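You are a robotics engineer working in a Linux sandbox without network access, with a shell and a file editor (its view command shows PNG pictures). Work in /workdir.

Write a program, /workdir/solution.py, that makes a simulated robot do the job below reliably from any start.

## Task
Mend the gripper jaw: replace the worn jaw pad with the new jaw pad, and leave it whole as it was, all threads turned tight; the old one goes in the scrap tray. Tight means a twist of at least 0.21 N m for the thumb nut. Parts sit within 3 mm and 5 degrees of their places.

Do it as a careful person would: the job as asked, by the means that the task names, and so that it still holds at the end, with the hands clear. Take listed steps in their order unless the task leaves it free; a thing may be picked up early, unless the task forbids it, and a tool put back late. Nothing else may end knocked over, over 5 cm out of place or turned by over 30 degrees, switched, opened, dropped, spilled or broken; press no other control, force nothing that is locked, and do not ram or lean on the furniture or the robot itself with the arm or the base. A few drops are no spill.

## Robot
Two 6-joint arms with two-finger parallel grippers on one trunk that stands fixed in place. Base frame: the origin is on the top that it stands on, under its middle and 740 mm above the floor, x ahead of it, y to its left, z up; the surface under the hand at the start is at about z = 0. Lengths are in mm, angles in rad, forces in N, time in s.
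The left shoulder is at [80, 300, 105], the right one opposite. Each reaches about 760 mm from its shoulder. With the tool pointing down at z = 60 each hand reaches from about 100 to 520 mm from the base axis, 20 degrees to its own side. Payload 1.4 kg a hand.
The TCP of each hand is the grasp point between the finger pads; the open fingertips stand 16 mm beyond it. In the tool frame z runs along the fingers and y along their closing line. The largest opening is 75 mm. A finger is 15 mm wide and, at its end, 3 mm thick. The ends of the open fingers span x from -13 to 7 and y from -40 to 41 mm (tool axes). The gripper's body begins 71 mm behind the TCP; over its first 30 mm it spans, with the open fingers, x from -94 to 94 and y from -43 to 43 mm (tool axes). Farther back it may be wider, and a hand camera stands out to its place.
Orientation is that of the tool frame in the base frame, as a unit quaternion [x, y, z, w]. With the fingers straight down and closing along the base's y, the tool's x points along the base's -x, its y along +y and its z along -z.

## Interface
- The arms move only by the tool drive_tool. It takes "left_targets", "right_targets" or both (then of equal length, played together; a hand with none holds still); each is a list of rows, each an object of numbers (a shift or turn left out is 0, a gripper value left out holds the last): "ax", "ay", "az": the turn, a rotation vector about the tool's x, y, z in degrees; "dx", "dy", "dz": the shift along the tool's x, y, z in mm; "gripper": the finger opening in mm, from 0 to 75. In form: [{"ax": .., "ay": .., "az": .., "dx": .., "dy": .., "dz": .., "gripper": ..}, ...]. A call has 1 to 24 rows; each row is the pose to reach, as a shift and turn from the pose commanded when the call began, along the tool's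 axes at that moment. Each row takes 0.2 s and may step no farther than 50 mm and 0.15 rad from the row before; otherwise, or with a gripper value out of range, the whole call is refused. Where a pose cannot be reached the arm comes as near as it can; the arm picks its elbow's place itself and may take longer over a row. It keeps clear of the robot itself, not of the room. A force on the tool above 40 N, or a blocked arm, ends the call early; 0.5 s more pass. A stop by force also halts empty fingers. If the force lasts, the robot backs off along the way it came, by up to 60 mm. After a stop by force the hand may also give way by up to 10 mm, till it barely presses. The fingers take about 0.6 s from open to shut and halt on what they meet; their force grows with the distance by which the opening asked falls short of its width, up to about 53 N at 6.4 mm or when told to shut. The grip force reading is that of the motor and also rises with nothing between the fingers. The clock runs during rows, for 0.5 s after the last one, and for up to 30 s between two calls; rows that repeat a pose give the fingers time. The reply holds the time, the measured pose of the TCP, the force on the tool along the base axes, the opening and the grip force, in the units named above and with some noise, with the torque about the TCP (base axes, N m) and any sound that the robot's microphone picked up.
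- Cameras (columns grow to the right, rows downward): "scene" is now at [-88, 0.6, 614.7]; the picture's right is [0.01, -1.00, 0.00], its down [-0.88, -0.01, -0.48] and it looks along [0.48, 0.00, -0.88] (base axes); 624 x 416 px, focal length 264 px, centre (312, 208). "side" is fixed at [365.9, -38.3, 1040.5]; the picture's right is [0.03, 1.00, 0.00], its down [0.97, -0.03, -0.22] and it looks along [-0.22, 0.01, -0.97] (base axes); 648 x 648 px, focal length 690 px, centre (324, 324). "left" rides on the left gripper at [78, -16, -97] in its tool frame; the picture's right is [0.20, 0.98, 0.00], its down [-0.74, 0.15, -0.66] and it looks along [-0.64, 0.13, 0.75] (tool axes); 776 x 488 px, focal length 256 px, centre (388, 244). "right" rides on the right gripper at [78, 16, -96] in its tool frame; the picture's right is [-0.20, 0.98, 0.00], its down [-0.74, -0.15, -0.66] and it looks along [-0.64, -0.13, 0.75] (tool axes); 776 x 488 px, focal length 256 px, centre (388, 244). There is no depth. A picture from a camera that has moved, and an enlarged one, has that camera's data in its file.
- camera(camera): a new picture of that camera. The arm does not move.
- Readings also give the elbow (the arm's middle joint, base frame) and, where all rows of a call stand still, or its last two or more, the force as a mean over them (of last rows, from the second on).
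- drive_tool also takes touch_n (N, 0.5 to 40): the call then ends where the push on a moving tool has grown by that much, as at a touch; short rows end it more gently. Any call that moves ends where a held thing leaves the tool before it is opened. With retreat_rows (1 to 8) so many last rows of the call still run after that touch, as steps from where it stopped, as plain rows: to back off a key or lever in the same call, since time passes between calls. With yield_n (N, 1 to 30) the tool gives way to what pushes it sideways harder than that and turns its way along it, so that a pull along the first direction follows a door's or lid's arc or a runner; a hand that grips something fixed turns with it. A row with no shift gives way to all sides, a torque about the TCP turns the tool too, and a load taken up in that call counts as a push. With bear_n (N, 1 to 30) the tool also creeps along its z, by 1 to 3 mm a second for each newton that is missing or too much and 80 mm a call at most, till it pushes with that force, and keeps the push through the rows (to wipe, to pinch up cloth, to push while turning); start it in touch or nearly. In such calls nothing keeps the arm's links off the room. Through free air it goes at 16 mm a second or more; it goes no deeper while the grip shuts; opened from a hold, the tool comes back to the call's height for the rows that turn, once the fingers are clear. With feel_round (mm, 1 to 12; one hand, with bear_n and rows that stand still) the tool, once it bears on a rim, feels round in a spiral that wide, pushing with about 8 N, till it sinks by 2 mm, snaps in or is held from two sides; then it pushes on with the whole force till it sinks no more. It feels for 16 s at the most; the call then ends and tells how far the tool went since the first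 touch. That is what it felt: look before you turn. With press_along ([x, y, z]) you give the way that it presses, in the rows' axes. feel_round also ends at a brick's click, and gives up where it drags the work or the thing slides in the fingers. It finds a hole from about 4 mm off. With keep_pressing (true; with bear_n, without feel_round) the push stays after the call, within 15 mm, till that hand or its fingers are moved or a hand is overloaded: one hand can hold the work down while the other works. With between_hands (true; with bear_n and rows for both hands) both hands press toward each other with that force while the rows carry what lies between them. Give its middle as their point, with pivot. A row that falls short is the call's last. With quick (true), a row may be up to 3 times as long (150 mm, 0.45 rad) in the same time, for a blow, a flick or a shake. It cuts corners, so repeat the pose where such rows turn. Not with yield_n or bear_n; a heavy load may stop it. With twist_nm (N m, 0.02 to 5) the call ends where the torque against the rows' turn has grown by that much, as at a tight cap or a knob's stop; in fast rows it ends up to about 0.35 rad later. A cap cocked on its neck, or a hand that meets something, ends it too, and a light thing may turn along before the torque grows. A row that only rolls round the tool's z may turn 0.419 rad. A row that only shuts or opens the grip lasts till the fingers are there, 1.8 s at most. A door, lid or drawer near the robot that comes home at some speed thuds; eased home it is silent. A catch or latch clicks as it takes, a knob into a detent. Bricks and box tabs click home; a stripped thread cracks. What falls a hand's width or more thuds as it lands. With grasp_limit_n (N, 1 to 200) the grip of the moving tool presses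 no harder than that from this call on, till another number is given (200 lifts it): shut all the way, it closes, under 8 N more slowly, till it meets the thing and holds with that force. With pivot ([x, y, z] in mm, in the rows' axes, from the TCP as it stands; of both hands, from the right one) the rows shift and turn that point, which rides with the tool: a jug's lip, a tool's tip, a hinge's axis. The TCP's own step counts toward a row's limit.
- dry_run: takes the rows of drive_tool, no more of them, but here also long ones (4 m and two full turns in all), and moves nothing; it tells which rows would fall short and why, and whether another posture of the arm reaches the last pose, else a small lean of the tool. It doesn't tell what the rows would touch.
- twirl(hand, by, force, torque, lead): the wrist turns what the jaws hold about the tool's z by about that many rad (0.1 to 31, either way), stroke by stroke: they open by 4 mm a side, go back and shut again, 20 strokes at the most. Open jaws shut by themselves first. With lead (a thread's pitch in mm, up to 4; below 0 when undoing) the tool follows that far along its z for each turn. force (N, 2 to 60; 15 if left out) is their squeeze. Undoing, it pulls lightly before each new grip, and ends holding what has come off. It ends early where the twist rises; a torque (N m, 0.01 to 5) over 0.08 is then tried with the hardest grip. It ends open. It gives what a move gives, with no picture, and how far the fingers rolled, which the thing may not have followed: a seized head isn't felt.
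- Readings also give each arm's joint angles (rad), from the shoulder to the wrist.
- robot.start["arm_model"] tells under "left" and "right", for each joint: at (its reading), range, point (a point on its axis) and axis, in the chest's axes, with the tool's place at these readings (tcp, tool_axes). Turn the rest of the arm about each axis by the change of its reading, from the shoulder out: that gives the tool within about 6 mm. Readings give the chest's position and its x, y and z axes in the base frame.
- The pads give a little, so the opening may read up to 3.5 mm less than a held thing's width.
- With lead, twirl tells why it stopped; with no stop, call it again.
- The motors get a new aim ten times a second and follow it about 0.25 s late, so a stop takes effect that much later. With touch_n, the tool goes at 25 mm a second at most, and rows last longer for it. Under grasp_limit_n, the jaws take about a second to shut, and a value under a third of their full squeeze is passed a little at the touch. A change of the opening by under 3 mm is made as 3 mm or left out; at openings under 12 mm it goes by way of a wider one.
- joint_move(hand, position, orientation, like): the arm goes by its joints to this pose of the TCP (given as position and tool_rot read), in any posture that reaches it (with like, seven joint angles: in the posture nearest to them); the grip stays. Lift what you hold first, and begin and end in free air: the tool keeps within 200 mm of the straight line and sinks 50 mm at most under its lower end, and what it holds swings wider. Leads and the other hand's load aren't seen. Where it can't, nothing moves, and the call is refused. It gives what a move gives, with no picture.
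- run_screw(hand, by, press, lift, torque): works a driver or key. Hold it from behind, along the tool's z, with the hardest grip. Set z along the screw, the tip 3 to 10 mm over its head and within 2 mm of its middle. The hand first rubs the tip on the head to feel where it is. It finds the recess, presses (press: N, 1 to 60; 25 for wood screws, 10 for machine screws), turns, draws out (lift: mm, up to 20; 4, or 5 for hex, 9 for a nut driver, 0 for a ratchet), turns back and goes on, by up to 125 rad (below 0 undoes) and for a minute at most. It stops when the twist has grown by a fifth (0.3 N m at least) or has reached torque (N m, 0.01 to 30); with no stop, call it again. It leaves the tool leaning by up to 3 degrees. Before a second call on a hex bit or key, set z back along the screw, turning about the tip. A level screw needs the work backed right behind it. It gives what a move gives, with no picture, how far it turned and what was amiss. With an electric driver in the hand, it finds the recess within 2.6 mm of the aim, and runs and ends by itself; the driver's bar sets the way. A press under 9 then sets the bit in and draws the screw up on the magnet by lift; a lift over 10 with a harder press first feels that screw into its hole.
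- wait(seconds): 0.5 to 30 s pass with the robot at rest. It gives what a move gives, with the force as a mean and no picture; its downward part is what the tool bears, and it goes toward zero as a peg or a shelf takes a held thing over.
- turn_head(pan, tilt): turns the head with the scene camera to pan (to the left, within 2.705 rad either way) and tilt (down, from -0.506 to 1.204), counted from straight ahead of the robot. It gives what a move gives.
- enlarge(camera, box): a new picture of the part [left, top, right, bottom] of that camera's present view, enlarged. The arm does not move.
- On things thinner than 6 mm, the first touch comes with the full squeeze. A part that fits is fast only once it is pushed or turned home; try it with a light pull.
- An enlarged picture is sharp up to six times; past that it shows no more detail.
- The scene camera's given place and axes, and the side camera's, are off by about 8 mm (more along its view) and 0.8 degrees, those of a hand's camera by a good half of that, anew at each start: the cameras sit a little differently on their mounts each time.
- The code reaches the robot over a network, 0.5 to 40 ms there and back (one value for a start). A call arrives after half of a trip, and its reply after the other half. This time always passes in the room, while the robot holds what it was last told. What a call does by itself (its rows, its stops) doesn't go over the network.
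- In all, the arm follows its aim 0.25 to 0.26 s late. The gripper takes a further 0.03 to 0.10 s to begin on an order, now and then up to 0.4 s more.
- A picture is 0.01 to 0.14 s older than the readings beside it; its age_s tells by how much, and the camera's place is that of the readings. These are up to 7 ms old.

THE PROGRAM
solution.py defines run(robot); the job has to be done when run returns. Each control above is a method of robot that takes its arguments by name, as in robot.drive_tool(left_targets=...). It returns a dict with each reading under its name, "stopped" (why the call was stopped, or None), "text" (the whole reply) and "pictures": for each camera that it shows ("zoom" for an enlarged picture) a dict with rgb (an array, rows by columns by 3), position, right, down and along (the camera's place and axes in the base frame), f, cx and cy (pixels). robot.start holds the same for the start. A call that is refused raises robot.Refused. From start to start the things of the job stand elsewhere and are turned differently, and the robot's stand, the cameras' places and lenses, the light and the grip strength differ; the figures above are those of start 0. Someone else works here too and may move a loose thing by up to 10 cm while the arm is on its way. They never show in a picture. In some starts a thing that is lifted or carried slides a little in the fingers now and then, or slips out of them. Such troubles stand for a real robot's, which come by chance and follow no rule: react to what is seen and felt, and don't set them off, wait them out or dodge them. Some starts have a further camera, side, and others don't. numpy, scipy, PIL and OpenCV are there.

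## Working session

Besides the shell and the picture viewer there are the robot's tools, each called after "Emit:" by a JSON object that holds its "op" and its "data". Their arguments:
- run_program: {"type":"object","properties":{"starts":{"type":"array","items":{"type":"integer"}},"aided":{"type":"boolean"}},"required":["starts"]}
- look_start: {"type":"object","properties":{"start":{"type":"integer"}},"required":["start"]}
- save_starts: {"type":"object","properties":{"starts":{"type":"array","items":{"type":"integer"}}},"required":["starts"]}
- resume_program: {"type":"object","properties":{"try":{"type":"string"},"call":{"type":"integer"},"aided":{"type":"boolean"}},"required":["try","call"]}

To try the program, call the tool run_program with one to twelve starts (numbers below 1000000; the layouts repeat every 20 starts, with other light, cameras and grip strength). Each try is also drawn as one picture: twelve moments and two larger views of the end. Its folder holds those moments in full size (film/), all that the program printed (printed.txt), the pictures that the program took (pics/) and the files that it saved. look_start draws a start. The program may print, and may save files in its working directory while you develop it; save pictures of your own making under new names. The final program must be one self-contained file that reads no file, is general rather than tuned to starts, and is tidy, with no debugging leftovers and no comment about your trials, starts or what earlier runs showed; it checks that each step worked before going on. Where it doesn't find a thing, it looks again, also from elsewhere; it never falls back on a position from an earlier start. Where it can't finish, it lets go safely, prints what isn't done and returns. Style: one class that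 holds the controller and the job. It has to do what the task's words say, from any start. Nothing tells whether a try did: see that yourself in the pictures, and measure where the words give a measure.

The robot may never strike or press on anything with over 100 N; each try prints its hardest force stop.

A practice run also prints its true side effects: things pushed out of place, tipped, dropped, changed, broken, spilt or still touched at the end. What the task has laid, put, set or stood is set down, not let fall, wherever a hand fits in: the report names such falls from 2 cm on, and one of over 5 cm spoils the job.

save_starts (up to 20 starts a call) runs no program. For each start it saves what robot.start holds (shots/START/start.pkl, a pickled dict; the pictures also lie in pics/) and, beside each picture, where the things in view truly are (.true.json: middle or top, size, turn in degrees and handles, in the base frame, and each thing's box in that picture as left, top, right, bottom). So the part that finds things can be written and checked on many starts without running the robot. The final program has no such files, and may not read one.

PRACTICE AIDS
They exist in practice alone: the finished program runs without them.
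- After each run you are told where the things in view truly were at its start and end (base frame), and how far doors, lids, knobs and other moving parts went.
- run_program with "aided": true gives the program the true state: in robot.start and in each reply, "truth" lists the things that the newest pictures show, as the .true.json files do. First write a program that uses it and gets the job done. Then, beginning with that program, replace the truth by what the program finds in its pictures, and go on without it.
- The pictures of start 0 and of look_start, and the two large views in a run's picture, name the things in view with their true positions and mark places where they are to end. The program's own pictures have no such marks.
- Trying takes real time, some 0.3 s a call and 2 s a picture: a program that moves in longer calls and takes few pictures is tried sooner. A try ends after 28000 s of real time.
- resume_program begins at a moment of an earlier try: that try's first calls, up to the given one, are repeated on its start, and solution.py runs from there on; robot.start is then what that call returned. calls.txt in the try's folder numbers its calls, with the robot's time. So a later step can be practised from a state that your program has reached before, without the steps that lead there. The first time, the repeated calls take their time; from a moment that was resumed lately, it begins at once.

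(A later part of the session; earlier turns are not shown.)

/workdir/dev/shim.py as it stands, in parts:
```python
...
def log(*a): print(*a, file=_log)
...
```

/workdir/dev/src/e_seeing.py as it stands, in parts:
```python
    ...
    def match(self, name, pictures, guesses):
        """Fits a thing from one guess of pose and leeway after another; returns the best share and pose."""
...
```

Emit:
{"op": "run_program", "data": {"starts": [412,413,414,415,416,417,418,419,425,426,421,429], "aided": true}}

```text
start 412: the program ran to its end; ended at 1265 s after 904 calls; force stops 0; side effects: none; picture: runs/044_start412/film.png
truly, at the start (base frame, mm): new jaw pad middle [194.0, 197.0, 13.0], turned -89.0 degrees; clamp frame middle [300.0, 20.0, 38.0], turned -90.0 degrees; thumb nut middle [300.0, 110.0, 55.0], turned -90.0 degrees; thumb nut middle [300.0, -70.0, 55.0], turned -90.0 degrees; worn jaw pad middle [300.0, 20.0, 42.0], turned -90.0 degrees; jaw scrap top [310.0, -270.0, 4.0], turned -90.0 degrees; scrap tray middle [310.0, -270.0, 18.0], turned -90.0 degrees; folding rule middle [670.0, -460.0, 17.0], turned -97.0 degrees; leaflet middle [583.0, 2.0, 133.0], turned -105.0 degrees; marker pen middle [670.0, 490.0, 9.0], turned -75.0 degrees
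truly, at the end (base frame, mm): new jaw pad middle [300.0, 19.0, 42.0], turned -90.0 degrees; clamp frame middle [300.0, 20.0, 38.0], turned -90.0 degrees; thumb nut middle [300.0, 110.0, 54.0], turned -90.0 degrees; thumb nut middle [300.0, -70.0, 55.0], turned 39.0 degrees; worn jaw pad middle [309.0, -270.0, 17.0], turned -89.0 degrees; jaw scrap top [310.0, -270.0, 4.0], turned -90.0 degrees; scrap tray middle [310.0, -270.0, 18.0], turned -90.0 degrees
The right nut bears 0.37 N m.
The left nut bears 0.48 N m.
The right nut bears 0.41 N m.
The jaw is mended.

start 413: the program ran to its end; ended at 1275 s after 892 calls; force stops 0; side effects: none; picture: runs/044_start413/film.png
truly, at the start (base frame, mm): new jaw pad middle [135.0, 64.0, 13.0], turned 10.0 degrees; clamp frame middle [300.0, -80.0, 38.0], turned -90.0 degrees; thumb nut middle [300.0, 10.0, 55.0], turned -90.0 degrees; thumb nut middle [300.0, -170.0, 55.0], turned -90.0 degrees; worn jaw pad middle [300.0, -80.0, 42.0], turned -90.0 degrees; jaw scrap top [310.0, -370.0, 4.0], turned -90.0 degrees; scrap tray middle [310.0, -370.0, 18.0], turned -90.0 degrees; leaflet middle [580.0, -153.0, 133.0], turned -97.0 degrees; marker pen middle [670.0, 390.0, 9.0], turned -75.0 degrees; folding rule middle [670.0, -560.0, 17.0], turned -97.0 degrees
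truly, at the end (base frame, mm): new jaw pad middle [300.0, -81.0, 42.0], turned 90.0 degrees; clamp frame middle [300.0, -80.0, 38.0], turned -91.0 degrees; thumb nut middle [300.0, 10.0, 54.0], turned -104.0 degrees; thumb nut middle [300.0, -170.0, 55.0], turned -3.0 degrees; worn jaw pad middle [310.0, -370.0, 17.0], turned 90.0 degrees; jaw scrap top [310.0, -370.0, 4.0], turned -90.0 degrees; scrap tray middle [310.0, -370.0, 18.0], turned -90.0 degrees
The right nut bears 0.50 N m.
The left nut bears 0.52 N m.
The right nut bears 0.53 N m.
The jaw is mended.

start 414: the program ran to its end; ended at 1302 s after 901 calls; force stops 0; side effects: none; picture: runs/044_start414/film.png
truly, at the start (base frame, mm): new jaw pad middle [201.0, 337.0, 13.0], turned -56.0 degrees; clamp frame middle [300.0, 20.0, 38.0], turned -90.0 degrees; thumb nut middle [300.0, 110.0, 55.0], turned -90.0 degrees; thumb nut middle [300.0, -70.0, 55.0], turned -90.0 degrees; worn jaw pad middle [300.0, 20.0, 42.0], turned -90.0 degrees; jaw scrap top [310.0, -270.0, 4.0], turned -90.0 degrees; scrap tray middle [310.0, -270.0, 18.0], turned -90.0 degrees; leaflet middle [543.0, -81.0, 133.0], turned -94.0 degrees; folding rule middle [670.0, -460.0, 17.0], turned -97.0 degrees; marker pen middle [670.0, 490.0, 9.0], turned -75.0 degrees
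truly, at the end (base frame, mm): new jaw pad middle [300.0, 19.0, 42.0], turned -90.0 degrees; clamp frame middle [299.0, 20.0, 38.0], turned -90.0 degrees; thumb nut middle [300.0, 110.0, 54.0], turned -151.0 degrees; thumb nut middle [300.0, -70.0, 55.0], turned 84.0 degrees; worn jaw pad middle [313.0, -268.0, 17.0], turned -89.0 degrees; jaw scrap top [310.0, -270.0, 4.0], turned -90.0 degrees; scrap tray middle [310.0, -270.0, 18.0], turned -90.0 degrees
The right nut bears 0.37 N m.
The left nut bears 0.47 N m.
The right nut bears 0.37 N m.
The jaw is mended.

start 415: the program ran to its end; ended at 1198 s after 859 calls; force stops 0; side effects: none; picture: runs/044_start415/film.png
truly, at the start (base frame, mm): new jaw pad middle [263.0, 395.0, 13.0], turned 54.0 degrees; clamp frame middle [250.0, 70.0, 38.0], turned -90.0 degrees; thumb nut middle [250.0, 160.0, 55.0], turned -90.0 degrees; thumb nut middle [250.0, -20.0, 55.0], turned -90.0 degrees; worn jaw pad middle [250.0, 70.0, 42.0], turned -90.0 degrees; jaw scrap top [260.0, -220.0, 4.0], turned -90.0 degrees; leaflet middle [540.0, 177.0, 133.0], turned -73.0 degrees; scrap tray middle [260.0, -220.0, 18.0], turned -90.0 degrees; folding rule middle [620.0, -410.0, 17.0], turned -97.0 degrees; marker pen middle [620.0, 540.0, 9.0], turned -75.0 degrees
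truly, at the end (base frame, mm): new jaw pad middle [250.0, 70.0, 42.0], turned -90.0 degrees; clamp frame middle [249.0, 70.0, 38.0], turned -90.0 degrees; thumb nut middle [250.0, 160.0, 54.0], turned 177.0 degrees; thumb nut middle [250.0, -20.0, 55.0], turned -53.0 degrees; worn jaw pad middle [261.0, -221.0, 17.0], turned -91.0 degrees; jaw scrap top [260.0, -220.0, 4.0], turned -90.0 degrees; scrap tray middle [260.0, -220.0, 18.0], turned -90.0 degrees; folding rule middle [620.0, -410.0, 17.0], turned -97.0 degrees; marker pen middle [620.0, 540.0, 9.0], turned -75.0 degrees; leaflet middle [540.0, 177.0, 133.0], turned -73.0 degrees
The right nut bears 0.52 N m.
The left nut bears 0.48 N m.
The right nut bears 0.42 N m.
The jaw is mended.

start 416: the program ran to its end; ended at 1233 s after 876 calls; force stops 0; side effects: none; picture: runs/044_start416/film.png
truly, at the start (base frame, mm): new jaw pad middle [271.0, 207.0, 13.0], turned -23.0 degrees; clamp frame middle [300.0, -80.0, 38.0], turned -90.0 degrees; thumb nut middle [300.0, 10.0, 55.0], turned -90.0 degrees; thumb nut middle [300.0, -170.0, 55.0], turned -90.0 degrees; worn jaw pad middle [300.0, -80.0, 42.0], turned -90.0 degrees; jaw scrap top [310.0, -370.0, 4.0], turned -90.0 degrees; scrap tray middle [310.0, -370.0, 18.0], turned -90.0 degrees; leaflet middle [549.0, 40.0, 133.0], turned -100.0 degrees; marker pen middle [670.0, 390.0, 9.0], turned -75.0 degrees; folding rule middle [670.0, -560.0, 17.0], turned -97.0 degrees
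truly, at the end (base frame, mm): new jaw pad middle [299.0, -80.0, 42.0], turned -90.0 degrees; clamp frame middle [299.0, -79.0, 38.0], turned -90.0 degrees; thumb nut middle [300.0, 10.0, 54.0], turned 165.0 degrees; thumb nut middle [300.0, -170.0, 55.0], turned -1.0 degrees; worn jaw pad middle [315.0, -370.0, 17.0], turned 90.0 degrees; jaw scrap top [313.0, -369.0, 4.0], turned -90.0 degrees; scrap tray middle [313.0, -369.0, 18.0], turned -90.0 degrees
The right nut bears 0.35 N m.
The left nut bears 0.44 N m.
The right nut bears 0.53 N m.
The jaw is mended.

start 417: the program ran to its end; ended at 1189 s after 847 calls; force stops 0; side effects: none; picture: runs/044_start417/film.png
truly, at the start (base frame, mm): new jaw pad middle [229.0, 283.0, 13.0], turned -53.0 degrees; clamp frame middle [300.0, 20.0, 38.0], turned -90.0 degrees; thumb nut middle [300.0, 110.0, 55.0], turned -90.0 degrees; thumb nut middle [300.0, -70.0, 55.0], turned -90.0 degrees; worn jaw pad middle [300.0, 20.0, 42.0], turned -90.0 degrees; jaw scrap top [310.0, -270.0, 4.0], turned -90.0 degrees; scrap tray middle [310.0, -270.0, 18.0], turned -90.0 degrees; leaflet middle [511.0, 10.0, 133.0], turned -94.0 degrees; folding rule middle [670.0, -460.0, 17.0], turned -97.0 degrees; marker pen middle [670.0, 490.0, 9.0], turned -75.0 degrees
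truly, at the end (base frame, mm): new jaw pad middle [299.0, 20.0, 42.0], turned -90.0 degrees; clamp frame middle [299.0, 20.0, 38.0], turned -90.0 degrees; thumb nut middle [300.0, 110.0, 54.0], turned -56.0 degrees; thumb nut middle [300.0, -70.0, 55.0], turned -11.0 degrees; worn jaw pad middle [310.0, -271.0, 17.0], turned -89.0 degrees; jaw scrap top [310.0, -270.0, 4.0], turned -90.0 degrees; scrap tray middle [310.0, -270.0, 18.0], turned -90.0 degrees
The right nut bears 0.36 N m.
The left nut bears 0.53 N m.
The right nut bears 0.38 N m.
The jaw is mended.

start 418: the program ran to its end; ended at 1190 s after 821 calls; force stops 0; side effects: none; picture: runs/044_start418/film.png
truly, at the start (base frame, mm): new jaw pad middle [276.0, 300.0, 13.0], turned -38.0 degrees; clamp frame middle [250.0, -30.0, 38.0], turned -90.0 degrees; thumb nut middle [250.0, 60.0, 55.0], turned -90.0 degrees; thumb nut middle [250.0, -120.0, 55.0], turned -90.0 degrees; worn jaw pad middle [250.0, -30.0, 42.0], turned -90.0 degrees; jaw scrap top [260.0, -320.0, 4.0], turned -90.0 degrees; scrap tray middle [260.0, -320.0, 18.0], turned -90.0 degrees; marker pen middle [620.0, 440.0, 9.0], turned -75.0 degrees; leaflet middle [579.0, 46.0, 133.0], turned -91.0 degrees; folding rule middle [620.0, -510.0, 17.0], turned -97.0 degrees
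truly, at the end (base frame, mm): new jaw pad middle [249.0, -30.0, 42.0], turned -90.0 degrees; clamp frame middle [249.0, -31.0, 38.0], turned -90.0 degrees; thumb nut middle [250.0, 60.0, 54.0], turned -139.0 degrees; thumb nut middle [250.0, -120.0, 55.0], turned 50.0 degrees; worn jaw pad middle [260.0, -319.0, 17.0], turned 90.0 degrees; jaw scrap top [260.0, -320.0, 4.0], turned -90.0 degrees; scrap tray middle [260.0, -320.0, 18.0], turned -90.0 degrees; marker pen middle [620.0, 440.0, 9.0], turned -75.0 degrees; folding rule middle [620.0, -510.0, 17.0], turned -97.0 degrees
The right nut bears 0.42 N m.
The left nut bears 0.35 N m.
The right nut bears 0.47 N m.
The jaw is mended.

start 419: the program ran to its end; ended at 1445 s after 1033 calls; force stops 0; side effects: none; picture: runs/044_start419/film.png
truly, at the start (base frame, mm): new jaw pad middle [248.0, 248.0, 13.0], turned 133.0 degrees; clamp frame middle [250.0, -30.0, 38.0], turned -90.0 degrees; thumb nut middle [250.0, 60.0, 55.0], turned -90.0 degrees; thumb nut middle [250.0, -120.0, 55.0], turned -90.0 degrees; worn jaw pad middle [250.0, -30.0, 42.0], turned -90.0 degrees; jaw scrap top [260.0, -320.0, 4.0], turned -90.0 degrees; scrap tray middle [260.0, -320.0, 18.0], turned -90.0 degrees; marker pen middle [620.0, 440.0, 9.0], turned -75.0 degrees; leaflet middle [457.0, -24.0, 133.0], turned -93.0 degrees; folding rule middle [620.0, -510.0, 17.0], turned -97.0 degrees
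truly, at the end (base frame, mm): new jaw pad middle [250.0, -30.0, 42.0], turned 90.0 degrees; clamp frame middle [249.0, -30.0, 38.0], turned -90.0 degrees; thumb nut middle [250.0, 60.0, 54.0], turned -57.0 degrees; thumb nut middle [250.0, -120.0, 55.0], turned 50.0 degrees; worn jaw pad middle [265.0, -322.0, 17.0], turned 90.0 degrees; jaw scrap top [260.0, -320.0, 4.0], turned -90.0 degrees; scrap tray middle [260.0, -320.0, 18.0], turned -90.0 degrees; marker pen middle [620.0, 440.0, 9.0], turned -75.0 degrees
The right nut bears 0.38 N m.
The left nut bears 0.48 N m.
The right nut bears 0.36 N m.
The jaw is mended.

start 425: the program ran to its end; ended at 1293 s after 916 calls; force stops 0; side effects: none; picture: runs/044_start425/film.png
truly, at the start (base frame, mm): new jaw pad middle [72.0, 165.0, 13.0], turned -160.0 degrees; clamp frame middle [250.0, 70.0, 38.0], turned -90.0 degrees; thumb nut middle [250.0, 160.0, 55.0], turned -90.0 degrees; thumb nut middle [250.0, -20.0, 55.0], turned -90.0 degrees; worn jaw pad middle [250.0, 70.0, 42.0], turned -90.0 degrees; jaw scrap top [260.0, -220.0, 4.0], turned -90.0 degrees; scrap tray middle [260.0, -220.0, 18.0], turned -90.0 degrees; leaflet middle [468.0, 127.0, 133.0], turned -77.0 degrees; folding rule middle [620.0, -410.0, 17.0], turned -97.0 degrees; marker pen middle [620.0, 540.0, 9.0], turned -75.0 degrees
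truly, at the end (base frame, mm): new jaw pad middle [250.0, 69.0, 42.0], turned 90.0 degrees; clamp frame middle [250.0, 70.0, 38.0], turned -91.0 degrees; thumb nut middle [250.0, 160.0, 54.0], turned 84.0 degrees; thumb nut middle [250.0, -20.0, 55.0], turned 39.0 degrees; worn jaw pad middle [263.0, -220.0, 17.0], turned -89.0 degrees; jaw scrap top [260.0, -220.0, 4.0], turned -90.0 degrees; scrap tray middle [260.0, -220.0, 18.0], turned -90.0 degrees; folding rule middle [620.0, -410.0, 17.0], turned -97.0 degrees; leaflet middle [468.0, 127.0, 133.0], turned -77.0 degrees; marker pen middle [620.0, 540.0, 9.0], turned -75.0 degrees
Mishap: the worn pad is not where it was put.
The right nut bears 0.35 N m.
The left nut bears 0.39 N m.
The right nut bears 0.40 N m.
The jaw is mended.

start 426: the program ran to its end; ended at 1271 s after 906 calls; force stops 0; side effects: none; picture: runs/044_start426/film.png
truly, at the start (base frame, mm): new jaw pad middle [192.0, 176.0, 13.0], turned -81.0 degrees; clamp frame middle [300.0, -80.0, 38.0], turned -90.0 degrees; thumb nut middle [300.0, 10.0, 55.0], turned -90.0 degrees; thumb nut middle [300.0, -170.0, 55.0], turned -90.0 degrees; worn jaw pad middle [300.0, -80.0, 42.0], turned -90.0 degrees; jaw scrap top [310.0, -370.0, 4.0], turned -90.0 degrees; scrap tray middle [310.0, -370.0, 18.0], turned -90.0 degrees; marker pen middle [670.0, 390.0, 9.0], turned -75.0 degrees; leaflet middle [620.0, -35.0, 133.0], turned -85.0 degrees; folding rule middle [670.0, -560.0, 17.0], turned -97.0 degrees
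truly, at the end (base frame, mm): new jaw pad middle [300.0, -80.0, 42.0], turned -90.0 degrees; clamp frame middle [299.0, -80.0, 38.0], turned -90.0 degrees; thumb nut middle [300.0, 10.0, 54.0], turned -108.0 degrees; thumb nut middle [300.0, -170.0, 55.0], turned 68.0 degrees; worn jaw pad middle [309.0, -369.0, 17.0], turned 90.0 degrees; jaw scrap top [310.0, -370.0, 4.0], turned -90.0 degrees; scrap tray middle [310.0, -370.0, 18.0], turned -90.0 degrees
The right nut bears 0.35 N m.
The left nut bears 0.37 N m.
The right nut bears 0.64 N m.
The jaw is mended.

start 421: the program ran to its end; ended at 1294 s after 878 calls; force stops 0; side effects: none; picture: runs/044_start421/film.png
truly, at the start (base frame, mm): new jaw pad middle [254.0, 235.0, 13.0], turned -159.0 degrees; clamp frame middle [300.0, 20.0, 38.0], turned -90.0 degrees; thumb nut middle [300.0, 110.0, 55.0], turned -90.0 degrees; thumb nut middle [300.0, -70.0, 55.0], turned -90.0 degrees; worn jaw pad middle [300.0, 20.0, 42.0], turned -90.0 degrees; jaw scrap top [310.0, -270.0, 4.0], turned -90.0 degrees; scrap tray middle [310.0, -270.0, 18.0], turned -90.0 degrees; leaflet middle [547.0, 66.0, 133.0], turned -94.0 degrees; folding rule middle [670.0, -460.0, 17.0], turned -97.0 degrees; marker pen middle [670.0, 490.0, 9.0], turned -75.0 degrees
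truly, at the end (base frame, mm): new jaw pad middle [300.0, 19.0, 42.0], turned 90.0 degrees; clamp frame middle [299.0, 20.0, 38.0], turned -90.0 degrees; thumb nut middle [300.0, 110.0, 54.0], turned -92.0 degrees; thumb nut middle [300.0, -70.0, 55.0], turned -68.0 degrees; worn jaw pad middle [311.0, -269.0, 17.0], turned -90.0 degrees; jaw scrap top [310.0, -270.0, 4.0], turned -90.0 degrees; scrap tray middle [310.0, -270.0, 18.0], turned -90.0 degrees
The right nut bears 0.35 N m.
The left nut bears 0.44 N m.
The right nut bears 0.39 N m.
The jaw is mended.

start 429: the program ran to its end; ended at 1381 s after 980 calls; force stops 0; side effects: none; picture: runs/044_start429/film.png
truly, at the start (base frame, mm): new jaw pad middle [189.0, 351.0, 13.0], turned 102.0 degrees; clamp frame middle [300.0, 120.0, 38.0], turned -90.0 degrees; thumb nut middle [300.0, 210.0, 55.0], turned -90.0 degrees; thumb nut middle [300.0, 30.0, 55.0], turned -90.0 degrees; worn jaw pad middle [300.0, 120.0, 42.0], turned -90.0 degrees; jaw scrap top [310.0, -170.0, 4.0], turned -90.0 degrees; scrap tray middle [310.0, -170.0, 18.0], turned -90.0 degrees; leaflet middle [588.0, 84.0, 133.0], turned -105.0 degrees; folding rule middle [670.0, -360.0, 17.0], turned -97.0 degrees; marker pen middle [670.0, 590.0, 9.0], turned -75.0 degrees
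truly, at the end (base frame, mm): new jaw pad middle [299.0, 120.0, 42.0], turned -90.0 degrees; clamp frame middle [299.0, 120.0, 38.0], turned -90.0 degrees; thumb nut middle [300.0, 210.0, 54.0], turned -73.0 degrees; thumb nut middle [300.0, 30.0, 55.0], turned 137.0 degrees; worn jaw pad middle [314.0, -178.0, 17.0], turned -90.0 degrees; jaw scrap top [310.0, -170.0, 4.0], turned -90.0 degrees; scrap tray middle [310.0, -170.0, 18.0], turned -90.0 degrees
The right nut bears 0.39 N m.
The left nut bears 0.46 N m.
The right nut bears 0.35 N m.
The jaw is mended.
```

```bash
cd /workdir/runs; for s in 416; do awk '/#### move worn pad/,/#### move new pad/' 044_start$s/log.txt | grep -v "fit fixture" | cut -c1-260 | tail -42; done
```

```text
#### move worn pad in the tray at call 311
312 t482 grip<pick<take r x1 {'grasp_limit_n': 200, 'g': 46} at [205.42 -39.84  48.25] yaw -89 sl 2 F [0.8, 0.9, -0.7] M [0.04, -0.08, 0.01] w 45.5 
313 dry_run every row is in reach
>>>> grasp worn pad right margin 10 span 29 at [ 0.  -0.  22.5] slant 0 tool slant 0 z [-0. -0. -1.] ease 0.36
314 t482 rise<cruise<approach r x2  at [205.85 -40.2   98.26] yaw -89 sl 2 F [-0.6, -1.1, -2.1] M [0.08, -0.07, -0.03] w 45.5 
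315 t484 cruise<approach<approach r x5  at [289.71 -83.97  98.99] yaw -90 sl 1 F [-0.7, -0.4, -1.1] M [-0.02, -0.06, -0.03] w 45.5 
      [317:1] match_along fit worn pad share 0.67 moved [-0.5  -1.52  0.6 ] [ 0.11 -0.04 -0.85] centre [291.59 -86.42  42.6 ] tilt 0 [-0.05 -0.11] yaw -0.7 TRUE ([300.0, -80.0, 42.0], -90.0, 0)
318 t486 line<settle<approach r x2 {'touch_n': 20} at [291.04 -86.4   76.93] yaw -91 sl 0 F [0.3, 0.2, 0.6] M [0.0, 0.07, -0.05] w 45.5 
      [320:1] match_along fit worn pad share 0.66 moved [-0.07 -0.24  0.45] [ 0.09 -0.06  0.04] centre [291.52 -86.66  43.05] tilt 0 [-0.1  -0.19] yaw -0.7 TRUE ([300.0, -80.0, 42.0], -90.0, 0)
321 t488 line<settle<approach r x1 {'touch_n': 20} at [290.34 -86.6   52.71] yaw -91 sl 1 F [-0.3, 0.1, 0.4] M [0.01, 0.0, -0.02] w 45.5 
322 t488 line<settle<approach r x1 {'touch_n': 20} at [290.73 -87.19  51.95] yaw -91 sl 1 F [-0.2, -0.3, -0.2] M [-0.02, 0.07, 0.0] w 45.5 
      [324:1] match_along fit worn pad share 0.70 moved [-0.13 -0.24  0.23] [ 0.03 -0.04  0.15] centre [291.39 -86.9   43.28] tilt 0 [-0.14 -0.23] yaw -0.5 TRUE ([300.0, -80.0, 42.0], -90.0, 0)
325 t490 grip<pick<take r x1 {'grasp_limit_n': 35, 'g': 0} at [291.85 -87.13  50.45] yaw -91 sl 1 F [-4.0, -2.9, -0.3] M [0.04, -0.1, -0.11] w 28.6 
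326 t491 rise<take<move r x2  at [292.49 -87.28  83.53] yaw -91 sl 1 F [0.1, 0.9, -2.1] M [0.12, -0.09, 0.0] w 28.6 
327 t492 rise<take<move r x1  at [292.6  -87.34  89.19] yaw -91 sl 1 F [2.2, 2.1, -2.2] M [0.08, -0.1, 0.0] w 28.6 
      [329:1] match_along fit worn pad share 0.97 moved [ 0.09  1.16 -0.24] [-1.69 -0.08  0.24] centre [293.08 -84.72  81.38] tilt 2 [0.61 1.43] yaw -0.3 TRUE ([300.0, -80.0, 80.0], -90.0, 0)
330 t497 cruise<bring<bring r x24  at [ 303.95 -373.89   93.11] yaw 90 sl 1 F [-0.7, 0.0, -2.1] M [0.03, -0.08, 0.08] w 28.6 
      [332:2] match_along fit tray share 0.98 moved [ 1.33  2.86 -0.41] [-0.81  0.75  0.07] centre [ 304.92 -372.32   16.74] tilt 1 [0.75 0.81] yaw 0.2 TRUE ([310.0, -370.0, 18.0], -90.0, 0)
      [334:2] match_along fit worn pad share 0.94 moved [-0.3  -0.16 -0.33] [-0.49  0.08  0.33] centre [ 303.7  -375.89   85.4 ] tilt 0 [-0.16  0.36] yaw -179.5 TRUE ([310.0, -374.0, 86.0], 91.0, 1)
335 t500 line<settle<hover r x3 {'touch_n': 15} at [ 303.32 -370.38   40.7 ] yaw 90 sl 2 F [0.7, -0.2, -0.2] M [0.05, 0.04, -0.01] w 28.6 
336 t501 line<settle<hover r x1 {'touch_n': 15} at [ 304.31 -370.18   38.39] yaw 89 sl 2 F [-1.6, -0.4, -0.9] M [0.02, 0.01, 0.04] w 28.6 
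      [338:2] match_along fit worn pad share 0.91 moved [-0.33 -0.16 -0.06] [-0.09  0.05  0.23] centre [ 303.89 -372.34   30.64] tilt 1 [0.72 0.66] yaw 179.7 TRUE ([310.0, -371.0, 31.0], 90.0, 2)
339 t503 press<set_down<discard r x7 {'bear_n': 3, 'press_along': [0.024927862758352366, 0.011684472038479702, 0.9996209655521849]} at [ 305.68 -369.99   25.14] yaw 89 sl 2 F [1.6, -1.4, 2.3] M [0.12, 0.05, -0.01] w 28.6 
340 t505 press<set_down<discard r x7 {'bear_n': 3, 'press_along': [0.026528628638256998, 0.007201369752057687, 0.9996221146694724]} at [ 306.27 -369.21   24.41] yaw 90 sl 2 F [0.1, -0.8, 3.4] M [0.14, 0.08, 0.03] w 28.6 
341 t506 grip<release<let_go r x1 {'grasp_limit_n': 200, 'g': 46} at [ 305.07 -368.9    23.85] yaw 90 sl 1 F [-0.1, -1.0, 3.9] M [0.0, 0.04, 0.01] w 45.5 
342 t507 rise<move<move r x2  at [ 305.64 -370.09   47.09] yaw 89 sl 1 F [0.9, 0.0, -3.7] M [-0.02, -0.09, -0.03] w 45.5 
343 t508 rise<move<move r x1  at [ 306.55 -369.52   53.09] yaw 90 sl 1 F [-1.5, 0.5, -1.5] M [-0.02, -0.03, -0.01] w 45.5 
      [345:2] match_along fit worn pad share 0.97 moved [ 3.01  0.05 -0.7 ] [0.53 0.01 0.21] centre [ 308.91 -371.33   15.95] tilt 0 [0.31 0.23] yaw -180.0 TRUE ([315.0, -370.0, 17.0], 90.0, 0)
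#### move new pad home at call 345
```

```bash
cd /workdir/runs; for s in 425; do awk '/#### move worn pad/,/#### move new pad/' 044_start$s/log.txt | grep -v "fit fixture\|likely\|weigh" | grep -B14 -A3 '!!!!' | cut -c1-260 | tail -42; done; for d in 044_*; do echo $d $(grep -c '#### move' $d/log.txt) $(grep -c '!!!!' $d/log.txt); done; grep '#### \|>>>> grasp' 044_start419/log.txt | cut -c1-200
```

```text
      [343:1] match_along fit tray share 0.83 moved [-0.43  0.2  -1.68] [ 1.4  -2.14 -0.19] centre [ 250.66 -222.46   15.46] tilt 3 [-2.14 -1.39] yaw 0.4 TRUE ([260.0, -220.0, 18.0], -90.0, 0)
      [345:1] match_along fit worn pad share 0.66 moved [-0.13 -0.64  0.72] [-0.62 -0.07  0.08] centre [ 253.24 -220.49   86.4 ] tilt 0 [0.06 0.16] yaw 0.2 TRUE ([263.0, -218.0, 87.0], -89.0, 1)
      [345:2] match_along fit worn pad share 0.66 moved [-0.14 -0.66  5.74] [-0.64 -0.07  0.08] centre [ 253.23 -220.51   86.43] tilt 0 [0.06 0.19] yaw 0.2 TRUE ([263.0, -218.0, 87.0], -89.0, 1)
346 t523 line<settle<hover r x3 {'touch_n': 15} at [ 247.62 -227.3    39.07] yaw -89 sl 13 F [1.3, 1.5, 0.2] M [-0.07, 0.05, -0.03] w 28.5 
347 t524 line<settle<hover r x1 {'touch_n': 15} at [ 247.33 -227.59   37.92] yaw -89 sl 12 F [-2.9, -1.1, -2.1] M [-0.01, 0.02, -0.03] w 28.5 
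348 t524 line<settle<hover r x1 {'touch_n': 15} at [ 250.2  -226.09   37.98] yaw -89 sl 13 F [1.0, -0.4, -1.6] M [-0.05, 0.02, -0.05] w 28.5 
      [350:2] match_along fit worn pad share 0.41 moved [-0.05  0.5  -0.44] [ 0.62 -0.03  0.09] centre [ 250.47 -221.99   27.31] tilt 3 [-1.96 -2.21] yaw 0.4 TRUE ([260.0, -221.0, 28.0], -89.0, 3)
      [350:3] match_along fit worn pad share 0.41 moved [-0.07  0.5   4.56] [ 0.64 -0.02  0.08] centre [ 250.45 -221.99   27.31] tilt 3 [-1.95 -2.22] yaw 0.4 TRUE ([260.0, -221.0, 28.0], -89.0, 3)
351 t527 press<set_down<discard r x7 {'bear_n': 3, 'press_along': [0.22351924053410224, 0.033880096486361165, 0.9741105112733018]} at [ 252.3  -225.5    30.23] yaw -89 sl 13 F [0.4, -0.1, 4.4] M [-0.19, 0.14, 0.01] w 28.5 
352 t529 press<set_down<discard r x7 {'bear_n': 3, 'press_along': [0.22843360042334704, 0.04527194050557847, 0.9725063195684059]} at [ 252.5  -225.7    30.13] yaw -89 sl 13 F [-0.2, 0.2, 5.6] M [-0.25, 0.21, -0.01] w 28.5 
353 t529 line<unload<let_go r x1  at [ 252.31 -225.21   30.53] yaw -89 sl 13 F [-0.6, 0.3, -0.8] M [-0.05, -0.04, 0.0] w 28.5 
354 t530 grip<release<let_go r x1 {'grasp_limit_n': 200, 'g': 46} at [ 252.7  -225.01   29.83] yaw -89 sl 13 F [-0.6, -0.8, 0.7] M [0.02, 0.04, 0.01] w 46.4 
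355 t531 rise<move<move r x2  at [ 252.14 -225.91   57.07] yaw -89 sl 14 F [-0.3, 0.0, -2.0] M [0.01, -0.09, -0.03] w 46.4 
      [357:2] match_along fit worn pad share 0.16 moved [-0.72 -5.23 -2.04] [-0.36  0.23 -0.02] centre [ 252.05 -226.66   18.29] tilt 3 [-2.43 -1.45] yaw 0.2 TRUE ([263.0, -220.0, 17.0], -89.0, 0)
!!!! mishap worn pad the worn pad is not where it was put
#### mishap at call 357
358 t532 grip<release<draw_back r x1 {'grasp_limit_n': 200, 'g': 46} at [ 252.25 -225.72   57.07] yaw -89 sl 14 F [0.7, 0.4, -0.2] M [0.01, -0.02, -0.02] w 46.4 
359 t534 rise<draw_back<recover r x2 {'touch_n': 15} at [ 252.74 -225.02   98.41] yaw -89 sl 13 F [0.0, 0.5, -0.4] M [0.03, -0.07, 0.02] w 46.4 
044_start412 9 0
044_start413 8 0
044_start414 8 0
044_start415 9 0
044_start416 8 0
044_start417 8 0
044_start418 8 0
044_start419 10 0
044_start421 9 0
044_start425 8 1
044_start426 9 0
044_start429 9 0
#### move left nut on the table at call 41
#### move right nut on the table at call 168
#### move frame on the table at call 299
>>>> grasp frame right margin 10 span 52 at [ 0. -0. 19.] slant 0 tool slant 0 z [-0. -0. -1.] ease 0.36
#### move worn pad in the tray at call 336
>>>> grasp worn pad right margin 10 span 29 at [ 0.  -0.  22.5] slant 0 tool slant 0 z [-0. -0. -1.] ease 0.36
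#### move new pad home at call 371
>>>> grasp new pad left margin 10 span 29 at [-0.    1.65 22.36] slant 10 tool slant 10 z [ 0.12 -0.12 -0.98] ease 0.36
#### move new pad home at call 493
>>>> grasp new pad left margin 10 span 29 at [-0.    1.65 22.36] slant 10 tool slant 9 z [ 0.15  0.01 -0.99] ease 0.36
#### move new pad home at call 552
>>>> grasp new pad right margin 10 span 29 at [ 0.  -0.  22.5] slant 0 tool slant 1 z [ 0.01  0.   -1.  ] ease 0.36
#### move frame home at call 607
>>>> grasp frame right margin 10 span 52 at [ 0. -0. 19.] slant 0 tool slant 0 z [-0. -0. -1.] ease 0.36
#### move left nut home at call 659
>>>> grasp left nut left margin 10 span 27 at [-0.  0. 20.] slant 0 tool slant 1 z [-0.01  0.02 -1.  ] ease 0.36
#### turn left nut run down at call 704
#### move right nut home at call 802
>>>> grasp right nut right margin 10 span 27 at [ 0.  0. 20.] slant 0 tool slant 1 z [ 0.01 -0.   -1.  ] ease 0.36
#### turn right nut run down at call 845
#### turn right nut snug at call 933
#### turn left nut tight at call 975
#### turn right nut tight at call 992
```

```bash
cd /workdir/runs; awk '/#### move new pad home at call 371/,/#### move new pad home at call 493/' 044_start419/log.txt | grep -v "fit fixture" | cut -c1-250 | sed 's/press_along[^]]*]//' | head -90
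```

```text
#### move new pad home at call 371
372 t534 rise<cruise<rest r x2  at [ 279.83 -318.7    97.82] yaw 90 sl 2 F [0.5, -0.4, -1.0] M [-0.02, -0.1, -0.05] w 45.4 
373 t538 cruise<rest<use r x18  at [ 196.32 -463.74  117.04] yaw 130 sl 0 F [-0.3, -1.3, -0.2] M [-0.05, -0.04, 0.0] w 45.4 
374 dry_run every row is in reach
>>>> grasp new pad left margin 10 span 29 at [-0.    1.65 22.36] slant 10 tool slant 10 z [ 0.12 -0.12 -0.98] ease 0.36
375 t541 cruise<approach<approach l x13  at [247.08 254.78  99.05] yaw 134 sl 10 F [1.8, -0.2, 0.8] M [0.02, 0.0, 0.07] w 44.5 
      [377:1] match_along fit new pad share 0.99 moved [ 0.85 -0.92 -1.84] [ 0.54  0.31 -0.09] centre [252.31 248.27  11.16] tilt 1 [ 0.31 -0.54] yaw 43.9 TRUE ([248.0, 248.0, 13.0], 133.0, 0)
378 dry_run every row is in reach
379 t544 line<settle<approach l x3 {'touch_n': 20} at [248.38 250.65  43.9 ] yaw 134 sl 10 F [0.5, 0.5, 0.9] M [-0.02, 0.05, 0.03] w 44.5 
      [381:1] match_along fit new pad share 1.00 moved [0.27 0.09 0.46] [-0.13 -0.23 -0.1 ] centre [252.58 248.36  11.63] tilt 0 [ 0.07 -0.41] yaw 43.8 TRUE ([248.0, 248.0, 13.0], 133.0, 0)
382 t546 line<settle<approach l x1 {'touch_n': 20} at [250.45 249.9   21.65] yaw 133 sl 10 F [0.5, -1.0, 1.6] M [-0.01, 0.05, -0.01] w 44.5 
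383 t547 line<settle<approach l x1 {'touch_n': 20} at [251.57 249.2   20.35] yaw 133 sl 10 F [-0.9, 1.2, 0.5] M [-0.06, 0.03, 0.06] w 44.5 
      [385:1] match_along fit new pad share 0.99 moved [ 0.03 -0.53  0.31] [-0.17  0.09 -0.24] centre [252.61 247.83  11.94] tilt 0 [ 0.17 -0.24] yaw 43.5 TRUE ([248.0, 248.0, 13.0], 133.0, 0)
386 t548 grip<pick<take l x1 {'grasp_limit_n': 35, 'g': 0} at [251.46 249.76  20.23] yaw 133 sl 9 F [0.1, 0.2, 1.1] M [0.06, 0.05, 0.0] w 28.3 
387 t550 rise<take<move l x3  at [251.35 249.89  85.44] yaw 133 sl 9 F [-1.0, 0.4, -3.9] M [-0.04, -0.1, -0.04] w 28.3 
388 t550 rise<take<move l x1  at [251.79 250.18  90.84] yaw 133 sl 9 F [-0.1, 0.9, -1.5] M [0.0, -0.05, -0.02] w 28.3 
      [390:1] match_along fit new pad share 0.96 moved [-0.67  0.31  0.22] [0.22 0.34 0.35] centre [253.08 249.71  83.39] tilt 1 [ 0.85 -0.57] yaw 43.7 TRUE ([249.0, 247.0, 83.0], 133.0, 1)
391 t553 cruise<bring<bring l x10  at [260.14 -28.48  92.89] yaw 91 sl 10 F [-4.5, 7.2, -4.0] M [-0.07, -0.02, 0.04] w 28.3 
      [393:1] match_along fit new pad share 0.95 moved [-0.3   0.01  0.06] [-0.02  0.08  0.34] centre [261.88 -31.38  84.51] tilt 0 [-0.15 -0.22] yaw 1.7 TRUE ([252.0, -33.0, 83.0], 91.0, 0)
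394 t555 line<settle<hover l x2 {'touch_n': 15} at [258.37 -26.31  58.32] yaw 91 sl 10 F [0.8, -1.8, -0.8] M [0.02, 0.06, -0.02] w 28.3 
395 t556 line<settle<hover l x1 {'touch_n': 15} at [259.4  -25.47  58.22] yaw 91 sl 10 F [-1.6, 2.8, -1.9] M [-0.02, -0.01, 0.03] w 28.3 
396 t557 line<settle<hover l x1 {'touch_n': 15} at [259.1  -25.77  58.42] yaw 91 sl 10 F [-0.5, -0.5, -2.1] M [0.01, 0.04, 0.03] w 28.3 
397 t558 line<settle<hover l x1 {'touch_n': 15} at [259.1  -25.77  58.42] yaw 91 sl 10 F [-0.2, 1.0, -1.2] M [0.0, 0.05, 0.02] w 28.3 
      [399:1] match_along fit new pad share 0.85 moved [-0.3   0.03 -0.  ] [0.01 0.08 0.34] centre [258.83 -26.76  49.98] tilt 1 [ 0.03 -0.85] yaw 1.4 TRUE ([249.0, -28.0, 49.0], 90.0, 0)
400 t559 line<settle<hover l x1 {'touch_n': 15} at [260.18 -26.72  58.6 ] yaw 91 sl 10 F [0.5, -2.0, -0.5] M [0.03, 0.03, 0.02] w 28.3 
401 t559 line<settle<hover l x1 {'touch_n': 15} at [260.18 -26.62  58.5 ] yaw 91 sl 10 F [0.7, -1.5, -1.1] M [-0.01, 0.02, 0.02] w 28.3 
402 t560 line<settle<hover l x1 {'touch_n': 15} at [259.63 -26.65  59.  ] yaw 91 sl 10 F [2.8, -4.6, 0.2] M [0.06, 0.05, 0.0] w 28.3 
      [404:1] match_along fit new pad share 0.94 moved [-0.29 -0.02  0.02] [-0.01  0.09  0.35] centre [259.43 -28.19  50.84] tilt 0 [-0.22 -0.19] yaw 1.0 TRUE ([250.0, -30.0, 50.0], 90.0, 1)
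405 t562 press<insert<move l x7 {'bear_n': 5, '} at [259.77 -25.77  51.29] yaw 91 sl 10 F [0.8, -2.1, 5.8] M [0.28, 0.13, 0.04] w 28.3 
406 t564 press<insert<move l x7 {'bear_n': 5, '} at [259.14 -26.03  52.14] yaw 90 sl 11 F [1.5, -1.8, 5.2] M [0.3, 0.16, -0.04] w 28.3 
      [408:1] match_along fit new pad share 0.91 moved [-0.36  1.29  0.21] [-0.65  0.05  0.28] centre [258.91 -25.97  44.84] tilt 1 [-0.71  1.29] yaw 1.0 TRUE ([249.0, -29.0, 44.0], 90.0, 2)
409 t581 press<insert<move l x7 {'bear_n': 5, ', 'feel_round': 5} at [261.69 -24.16  54.65] yaw 91 sl 13 F [-2.5, -1.3, 3.5] M [0.24, 0.14, 0.1] w 28.3 the left tool went s
      [411:1] match_along fit new pad share 0.89 moved [-0.41  0.94  0.29] [0.03 0.03 0.16] centre [259.35 -24.46  47.22] tilt 4 [-0.6   3.83] yaw 1.0 TRUE ([250.0, -28.0, 46.0], 90.0, 4)
412 t582 rise<insert<move l x1 {'touch_n': 15} at [259.57 -24.75  54.62] yaw 91 sl 13 F [-2.7, 0.2, 1.6] M [0.11, 0.08, 0.04] w 28.3 
413 t583 rise<insert<move l x1 {'touch_n': 15} at [260.07 -24.83  54.03] yaw 91 sl 13 F [-4.2, 5.3, -1.8] M [-0.05, 0.06, -0.01] w 28.3 
414 t584 rise<insert<move l x1 {'touch_n': 15} at [258.31 -18.55  58.06] yaw 91 sl 11 F [-3.2, 1.9, -2.4] M [-0.07, 0.03, 0.03] w 28.3 
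      [416:1] match_along fit new pad share 0.90 moved [-0.27 -2.24 -0.53] [0.85 0.1  0.33] centre [258.78 -20.69  49.92] tilt 1 [0.21 0.77] yaw 1.1 TRUE ([249.0, -22.0, 49.0], 90.0, 2)
417 t585 line<settle<hover l x1 {'touch_n': 15} at [263.99 -24.    57.91] yaw 91 sl 10 F [-2.1, 1.6, -1.9] M [-0.03, 0.04, 0.04] w 28.3 
418 t586 line<settle<hover l x1 {'touch_n': 15} at [260.24 -26.39  59.42] yaw 91 sl 10 F [3.3, -4.1, 0.4] M [0.03, 0.07, -0.06] w 28.3 
419 t587 line<settle<hover l x1 {'touch_n': 15} at [260.36 -26.28  59.1 ] yaw 91 sl 10 F [-0.7, 1.0, -1.2] M [-0.04, 0.06, 0.0] w 28.3 
420 t588 line<settle<hover l x1 {'touch_n': 15} at [260.36 -26.28  59.1 ] yaw 91 sl 10 F [-0.3, 0.9, -1.0] M [-0.01, 0.01, -0.02] w 28.3 
      [422:1] match_along fit new pad share 0.93 moved [-0.29  0.04 -0.04] [-0.02  0.09  0.35] centre [262.17 -27.05  51.06] tilt 1 [-0.46 -0.26] yaw 1.3 TRUE ([252.0, -29.0, 50.0], 90.0, 1)
423 t589 line<settle<hover l x1 {'touch_n': 15} at [259.91 -26.52  59.05] yaw 91 sl 10 F [1.1, 0.8, -0.9] M [0.01, 0.03, -0.02] w 28.3 
      [425:1] match_along fit new pad share 0.94 moved [-0.3   0.01  0.02] [0.   0.09 0.35] centre [259.62 -28.35  51.08] tilt 0 [-0.34 -0.26] yaw 1.3 TRUE ([250.0, -30.0, 50.0], 90.0, 1)
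426 t591 press<insert<move l x7 {'bear_n': 5, '} at [258.14 -24.86  54.28] yaw 91 sl 10 F [2.6, -3.5, 5.4] M [0.29, 0.18, -0.03] w 28.3 
427 t593 press<insert<move l x7 {'bear_n': 5, '} at [258.12 -24.77  54.24] yaw 91 sl 10 F [3.6, -3.9, 6.5] M [0.3, 0.18, -0.04] w 28.3 
      [429:1] match_along fit new pad share 0.89 moved [-0.3  -0.02 -0.03] [0.01 0.07 0.33] centre [258.02 -26.03  46.37] tilt 1 [-0.31 -0.51] yaw 1.3 TRUE ([248.0, -27.0, 45.0], 90.0, 1)
430 t610 press<insert<move l x7 {'bear_n': 5, ', 'feel_round': 5} at [260.86 -22.35  55.28] yaw 92 sl 11 F [-2.4, 0.2, 6.0] M [0.2, 0.12, 0.05] w 28.3 the left tool went sin
      [432:1] match_along fit new pad share 0.93 moved [-0.3   0.04  0.02] [0.2  0.1  0.34] centre [259.18 -24.75  47.69] tilt 1 [-0.99  0.46] yaw 2.6 TRUE ([249.0, -26.0, 47.0], 92.0, 2)
433 t611 line<unload<insert l x1  at [259.23 -22.86  55.92] yaw 92 sl 11 F [-2.7, 2.0, 3.6] M [0.17, 0.07, 0.03] w 28.3 
434 t612 rise<insert<move l x1 {'touch_n': 15} at [258.93 -21.64  55.72] yaw 92 sl 11 F [-3.3, 4.6, -1.1] M [-0.02, -0.01, 0.01] w 28.3 
435 t613 rise<insert<move l x1 {'touch_n': 15} at [260.31 -20.96  59.54] yaw 92 sl 11 F [-3.4, 3.8, -0.8] M [-0.04, 0.05, 0.03] w 28.3 
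      [437:1] match_along fit new pad share 0.92 moved [-0.32 -0.03  0.01] [-0.03  0.08  0.33] centre [260.12 -22.84  51.22] tilt 1 [-0.64  0.02] yaw 2.7 TRUE ([250.0, -24.0, 50.0], 92.0, 1)
438 t614 line<settle<hover l x1 {'touch_n': 15} at [260.43 -24.02  54.34] yaw 91 sl 10 F [-1.7, 2.0, -1.9] M [-0.02, -0.01, 0.04] w 28.3 
439 t615 line<settle<hover l x1 {'touch_n': 15} at [260.52 -25.15  55.62] yaw 91 sl 10 F [0.3, 0.6, -2.0] M [-0.01, 0.03, 0.04] w 28.3 
440 t616 line<settle<hover l x1 {'touch_n': 15} at [260.23 -25.56  56.26] yaw 91 sl 10 F [-0.9, 2.4, -3.8] M [-0.06, -0.03, -0.02] w 28.3 
441 t616 line<settle<hover l x1 {'touch_n': 15} at [260.76 -27.04  58.61] yaw 91 sl 10 F [0.4, 0.3, -1.6] M [0.0, -0.01, -0.01] w 28.3 
      [443:1] match_along fit new pad share 0.95 moved [-0.29  0.   -0.03] [-0.03  0.08  0.35] centre [262.43 -27.98  50.3 ] tilt 1 [-0.38 -0.52] yaw 1.3 TRUE ([253.0, -30.0, 49.0], 90.0, 1)
444 t617 line<settle<hover l x1 {'touch_n': 15} at [260.09 -27.67  58.77] yaw 91 sl 10 F [5.3, -5.6, -1.1] M [-0.01, 0.04, -0.09] w 28.3 
445 t618 line<settle<hover l x1 {'touch_n': 15} at [260.39 -27.26  59.18] yaw 90 sl 10 F [2.0, -2.1, -0.1] M [0.01, 0.04, -0.01] w 28.3 
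446 t619 line<settle<hover l x1 {'touch_n': 15} at [260.29 -27.27  59.12] yaw 90 sl 10 F [1.2, -0.9, -0.3] M [-0.01, -0.02, -0.01] w 28.3 
447 t620 line<settle<hover l x1 {'touch_n': 15} at [258.71 -26.14  59.05] yaw 91 sl 10 F [1.0, -1.4, -0.5] M [0.05, 0.0, -0.01] w 28.3 
      [449:1] match_along fit new pad share 0.93 moved [-0.3 -0.  -0. ] [0.   0.08 0.35] centre [258.6  -28.09  51.05] tilt 1 [-0.36 -0.59] yaw 0.9 TRUE ([249.0, -30.0, 50.0], 90.0, 0)
450 t622 press<insert<move l x7 {'bear_n': 5, '} at [257.13 -24.59  54.23] yaw 91 sl 10 F [3.1, -4.5, 3.7] M [0.25, 0.11, -0.01] w 28.3 
451 t624 press<insert<move l x7 {'bear_n': 5, '} at [257.23 -24.59  54.13] yaw 91 sl 10 F [3.8, -4.8, 3.7] M [0.26, 0.17, -0.01] w 28.3 
      [453:1] match_along fit new pad share 0.97 moved [-0.33  0.01  0.02] [0.02 0.06 0.33] centre [256.99 -25.75  46.19] tilt 1 [-0.3  -0.75] yaw 0.9 TRUE ([247.0, -27.0, 45.0], 90.0, 0)
454 t641 press<insert<move l x7 {'bear_n': 5, ', 'feel_round': 5} at [259.44 -21.74  56.23] yaw 91 sl 12 F [-1.2, -2.1, 5.7] M [0.25, 0.06, 0.07] w 28.3 the left tool went 
      [456:1] match_along fit new pad share 0.89 moved [-0.29 -0.02 -0.05] [0.14 0.08 0.33] centre [257.45 -24.82  49.02] tilt 2 [-1.88  1.62] yaw 1.8 TRUE ([248.0, -26.0, 48.0], 91.0, 3)
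457 t642 line<unload<insert l x1  at [257.21 -22.69  57.18] yaw 91 sl 13 F [-0.8, 1.5, 2.5] M [0.08, 0.0, 0.07] w 28.3 
458 t642 rise<insert<move l x1 {'touch_n': 15} at [256.14 -18.5   57.32] yaw 91 sl 12 F [0.7, -0.2, 0.4] M [-0.03, -0.02, 0.08] w 28.3 
459 t643 rise<insert<move l x1 {'touch_n': 15} at [254.89 -17.92  56.72] yaw 91 sl 10 F [-1.8, 1.2, -0.9] M [-0.03, -0.06, 0.02] w 28.3 
460 t644 rise<insert<move l x1 {'touch_n': 15} at [254.98 -17.32  60.55] yaw 91 sl 10 F [-0.4, 0.9, -2.7] M [-0.06, -0.05, -0.01] w 28.3 
      [462:1] match_along fit new pad share 0.92 moved [-0.28  0.01 -0.02] [-0.03  0.06  0.34] centre [255.8  -18.74  51.67] tilt 1 [-0.63 -0.53] yaw 1.8 TRUE ([246.0, -20.0, 51.0], 91.0, 1)
463 t645 line<settle<hover l x1 {'touch_n': 15} at [259.51 -26.45  60.14] yaw 91 sl 11 F [-3.1, 4.5, -2.1] M [-0.03, -0.04, 0.02] w 28.3 
      [465:1] match_along fit new pad share 0.93 moved [-0.28  0.02  0.02] [0.   0.08 0.35] centre [259.22 -28.29  52.58] tilt 0 [-0.19 -0.02] yaw 1.2 TRUE ([249.0, -30.0, 52.0], 90.0, 1)
466 t648 press<insert<move l x7 {'bear_n': 5, '} at [259.22 -25.85  52.06] yaw 91 sl 11 F [1.5, -2.4, 4.3] M [0.28, 0.13, 0.0] w 28.3 
467 t650 press<insert<move l x7 {'bear_n': 5, '} at [259.1  -25.87  52.09] yaw 91 sl 11 F [0.9, -2.6, 7.0] M [0.36, 0.14, 0.0] w 28.3 
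      [469:1] match_along fit new pad share 0.90 moved [-0.36  1.38  0.27] [-0.61  0.03  0.26] centre [258.76 -26.05  44.46] tilt 1 [-0.46  0.99] yaw 1.1 TRUE ([249.0, -29.0, 43.0], 90.0, 1)
470 t666 press<insert<move l x7 {'bear_n': 5, ', 'feel_round': 5} at [260.71 -24.71  54.02] yaw 91 sl 13 F [-0.3, -3.5, 7.4] M [0.35, 0.13, 0.02] w 28.3 the left tool went s
      [472:1] match_along fit new pad share 0.86 moved [-0.39  0.89  0.17] [-0.19  0.01  0.16] centre [259.06 -24.61  46.5 ] tilt 4 [-0.2   3.52] yaw 1.1 TRUE ([250.0, -29.0, 45.0], 90.0, 3)
473 t668 line<unload<insert l x1  at [259.33 -25.15  53.84] yaw 91 sl 13 F [-2.9, 1.6, 3.8] M [0.12, -0.08, 0.1] w 28.3 
474 t668 line<unload<insert l x1  at [259.32 -24.96  54.05] yaw 91 sl 13 F [-1.1, -0.7, 2.7] M [0.17, 0.04, 0.0] w 28.3 
475 t669 rise<insert<move l x1 {'touch_n': 15} at [259.32 -24.95  54.94] yaw 91 sl 13 F [-2.7, 1.3, -0.6] M [-0.08, 0.03, 0.04] w 28.3 
476 t670 rise<insert<move l x1 {'touch_n': 15} at [257.58 -20.    59.31] yaw 91 sl 12 F [-1.9, 0.8, -1.1] M [-0.11, 0.03, 0.03] w 28.3 
477 dry_run every row is in reach
478 t671 rise<cruise<bring l x2  at [257.66 -19.05  85.93] yaw 91 sl 11 F [-3.0, 4.5, -4.7] M [-0.12, 0.0, -0.02] w 28.3 
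479 t672 rise<cruise<bring l x1  at [258.6  -19.64  92.76] yaw 91 sl 11 F [0.0, -0.5, -1.8] M [-0.06, 0.02, 0.0] w 28.3 
480 t675 cruise<bring<bring l x12  at [253.85 159.77  95.56] yaw 180 sl 11 F [2.1, -2.4, -0.2] M [-0.04, 0.03, -0.08] w 28.3 
      [482:1] match_along fit new pad share 0.98 moved [ 2.21 -0.3  -0.51] [-0.05  1.    0.3 ] centre [255.08 159.29  89.02] tilt 1 [0.08 0.78] yaw 89.7 TRUE ([249.0, 156.0, 88.0], 179.0, 1)
483 t678 line<settle<hover l x3 {'touch_n': 15} at [246.03 161.48  37.43] yaw 180 sl 10 F [0.7, 1.3, 1.8] M [0.02, 0.12, -0.08] w 28.3 
```

```bash
cd /workdir/runs; python - <<'E'
import glob,re,collections
C=collections.defaultdict(list)
for f in sorted(glob.glob('04[34]_*/log.txt')+glob.glob('036_*/log.txt')):
    cur=None; seq=''
    for l in open(f):
        if l.startswith('####') or l.startswith('END'):
            if cur and seq: C[cur].append(seq)
            m=re.match(r'#### move (.*) home',l); cur=m.group(1) if m else None; seq=''
            if cur and 'nut' in cur: cur='nut'
        elif 'press<insert' in l:
            c='F' if 'feel_round' in l else 'p'
            if not (c=='p' and seq.endswith('p')): seq+=c
for k,v in C.items(): print(k,collections.Counter(v).most_common())
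E
```

```text
new pad [('p', 30), ('pF', 8), ('pFp', 5), ('pFpFpFpF', 3), ('pFpFp', 3), ('pFpF', 3)]
frame [('p', 29), ('pF', 4), ('pFpFpF', 1), ('pFpF', 1)]
nut [('p', 58), ('pFp', 7), ('pF', 3), ('pFpF', 2), ('pFpFpFpF', 1)]
```

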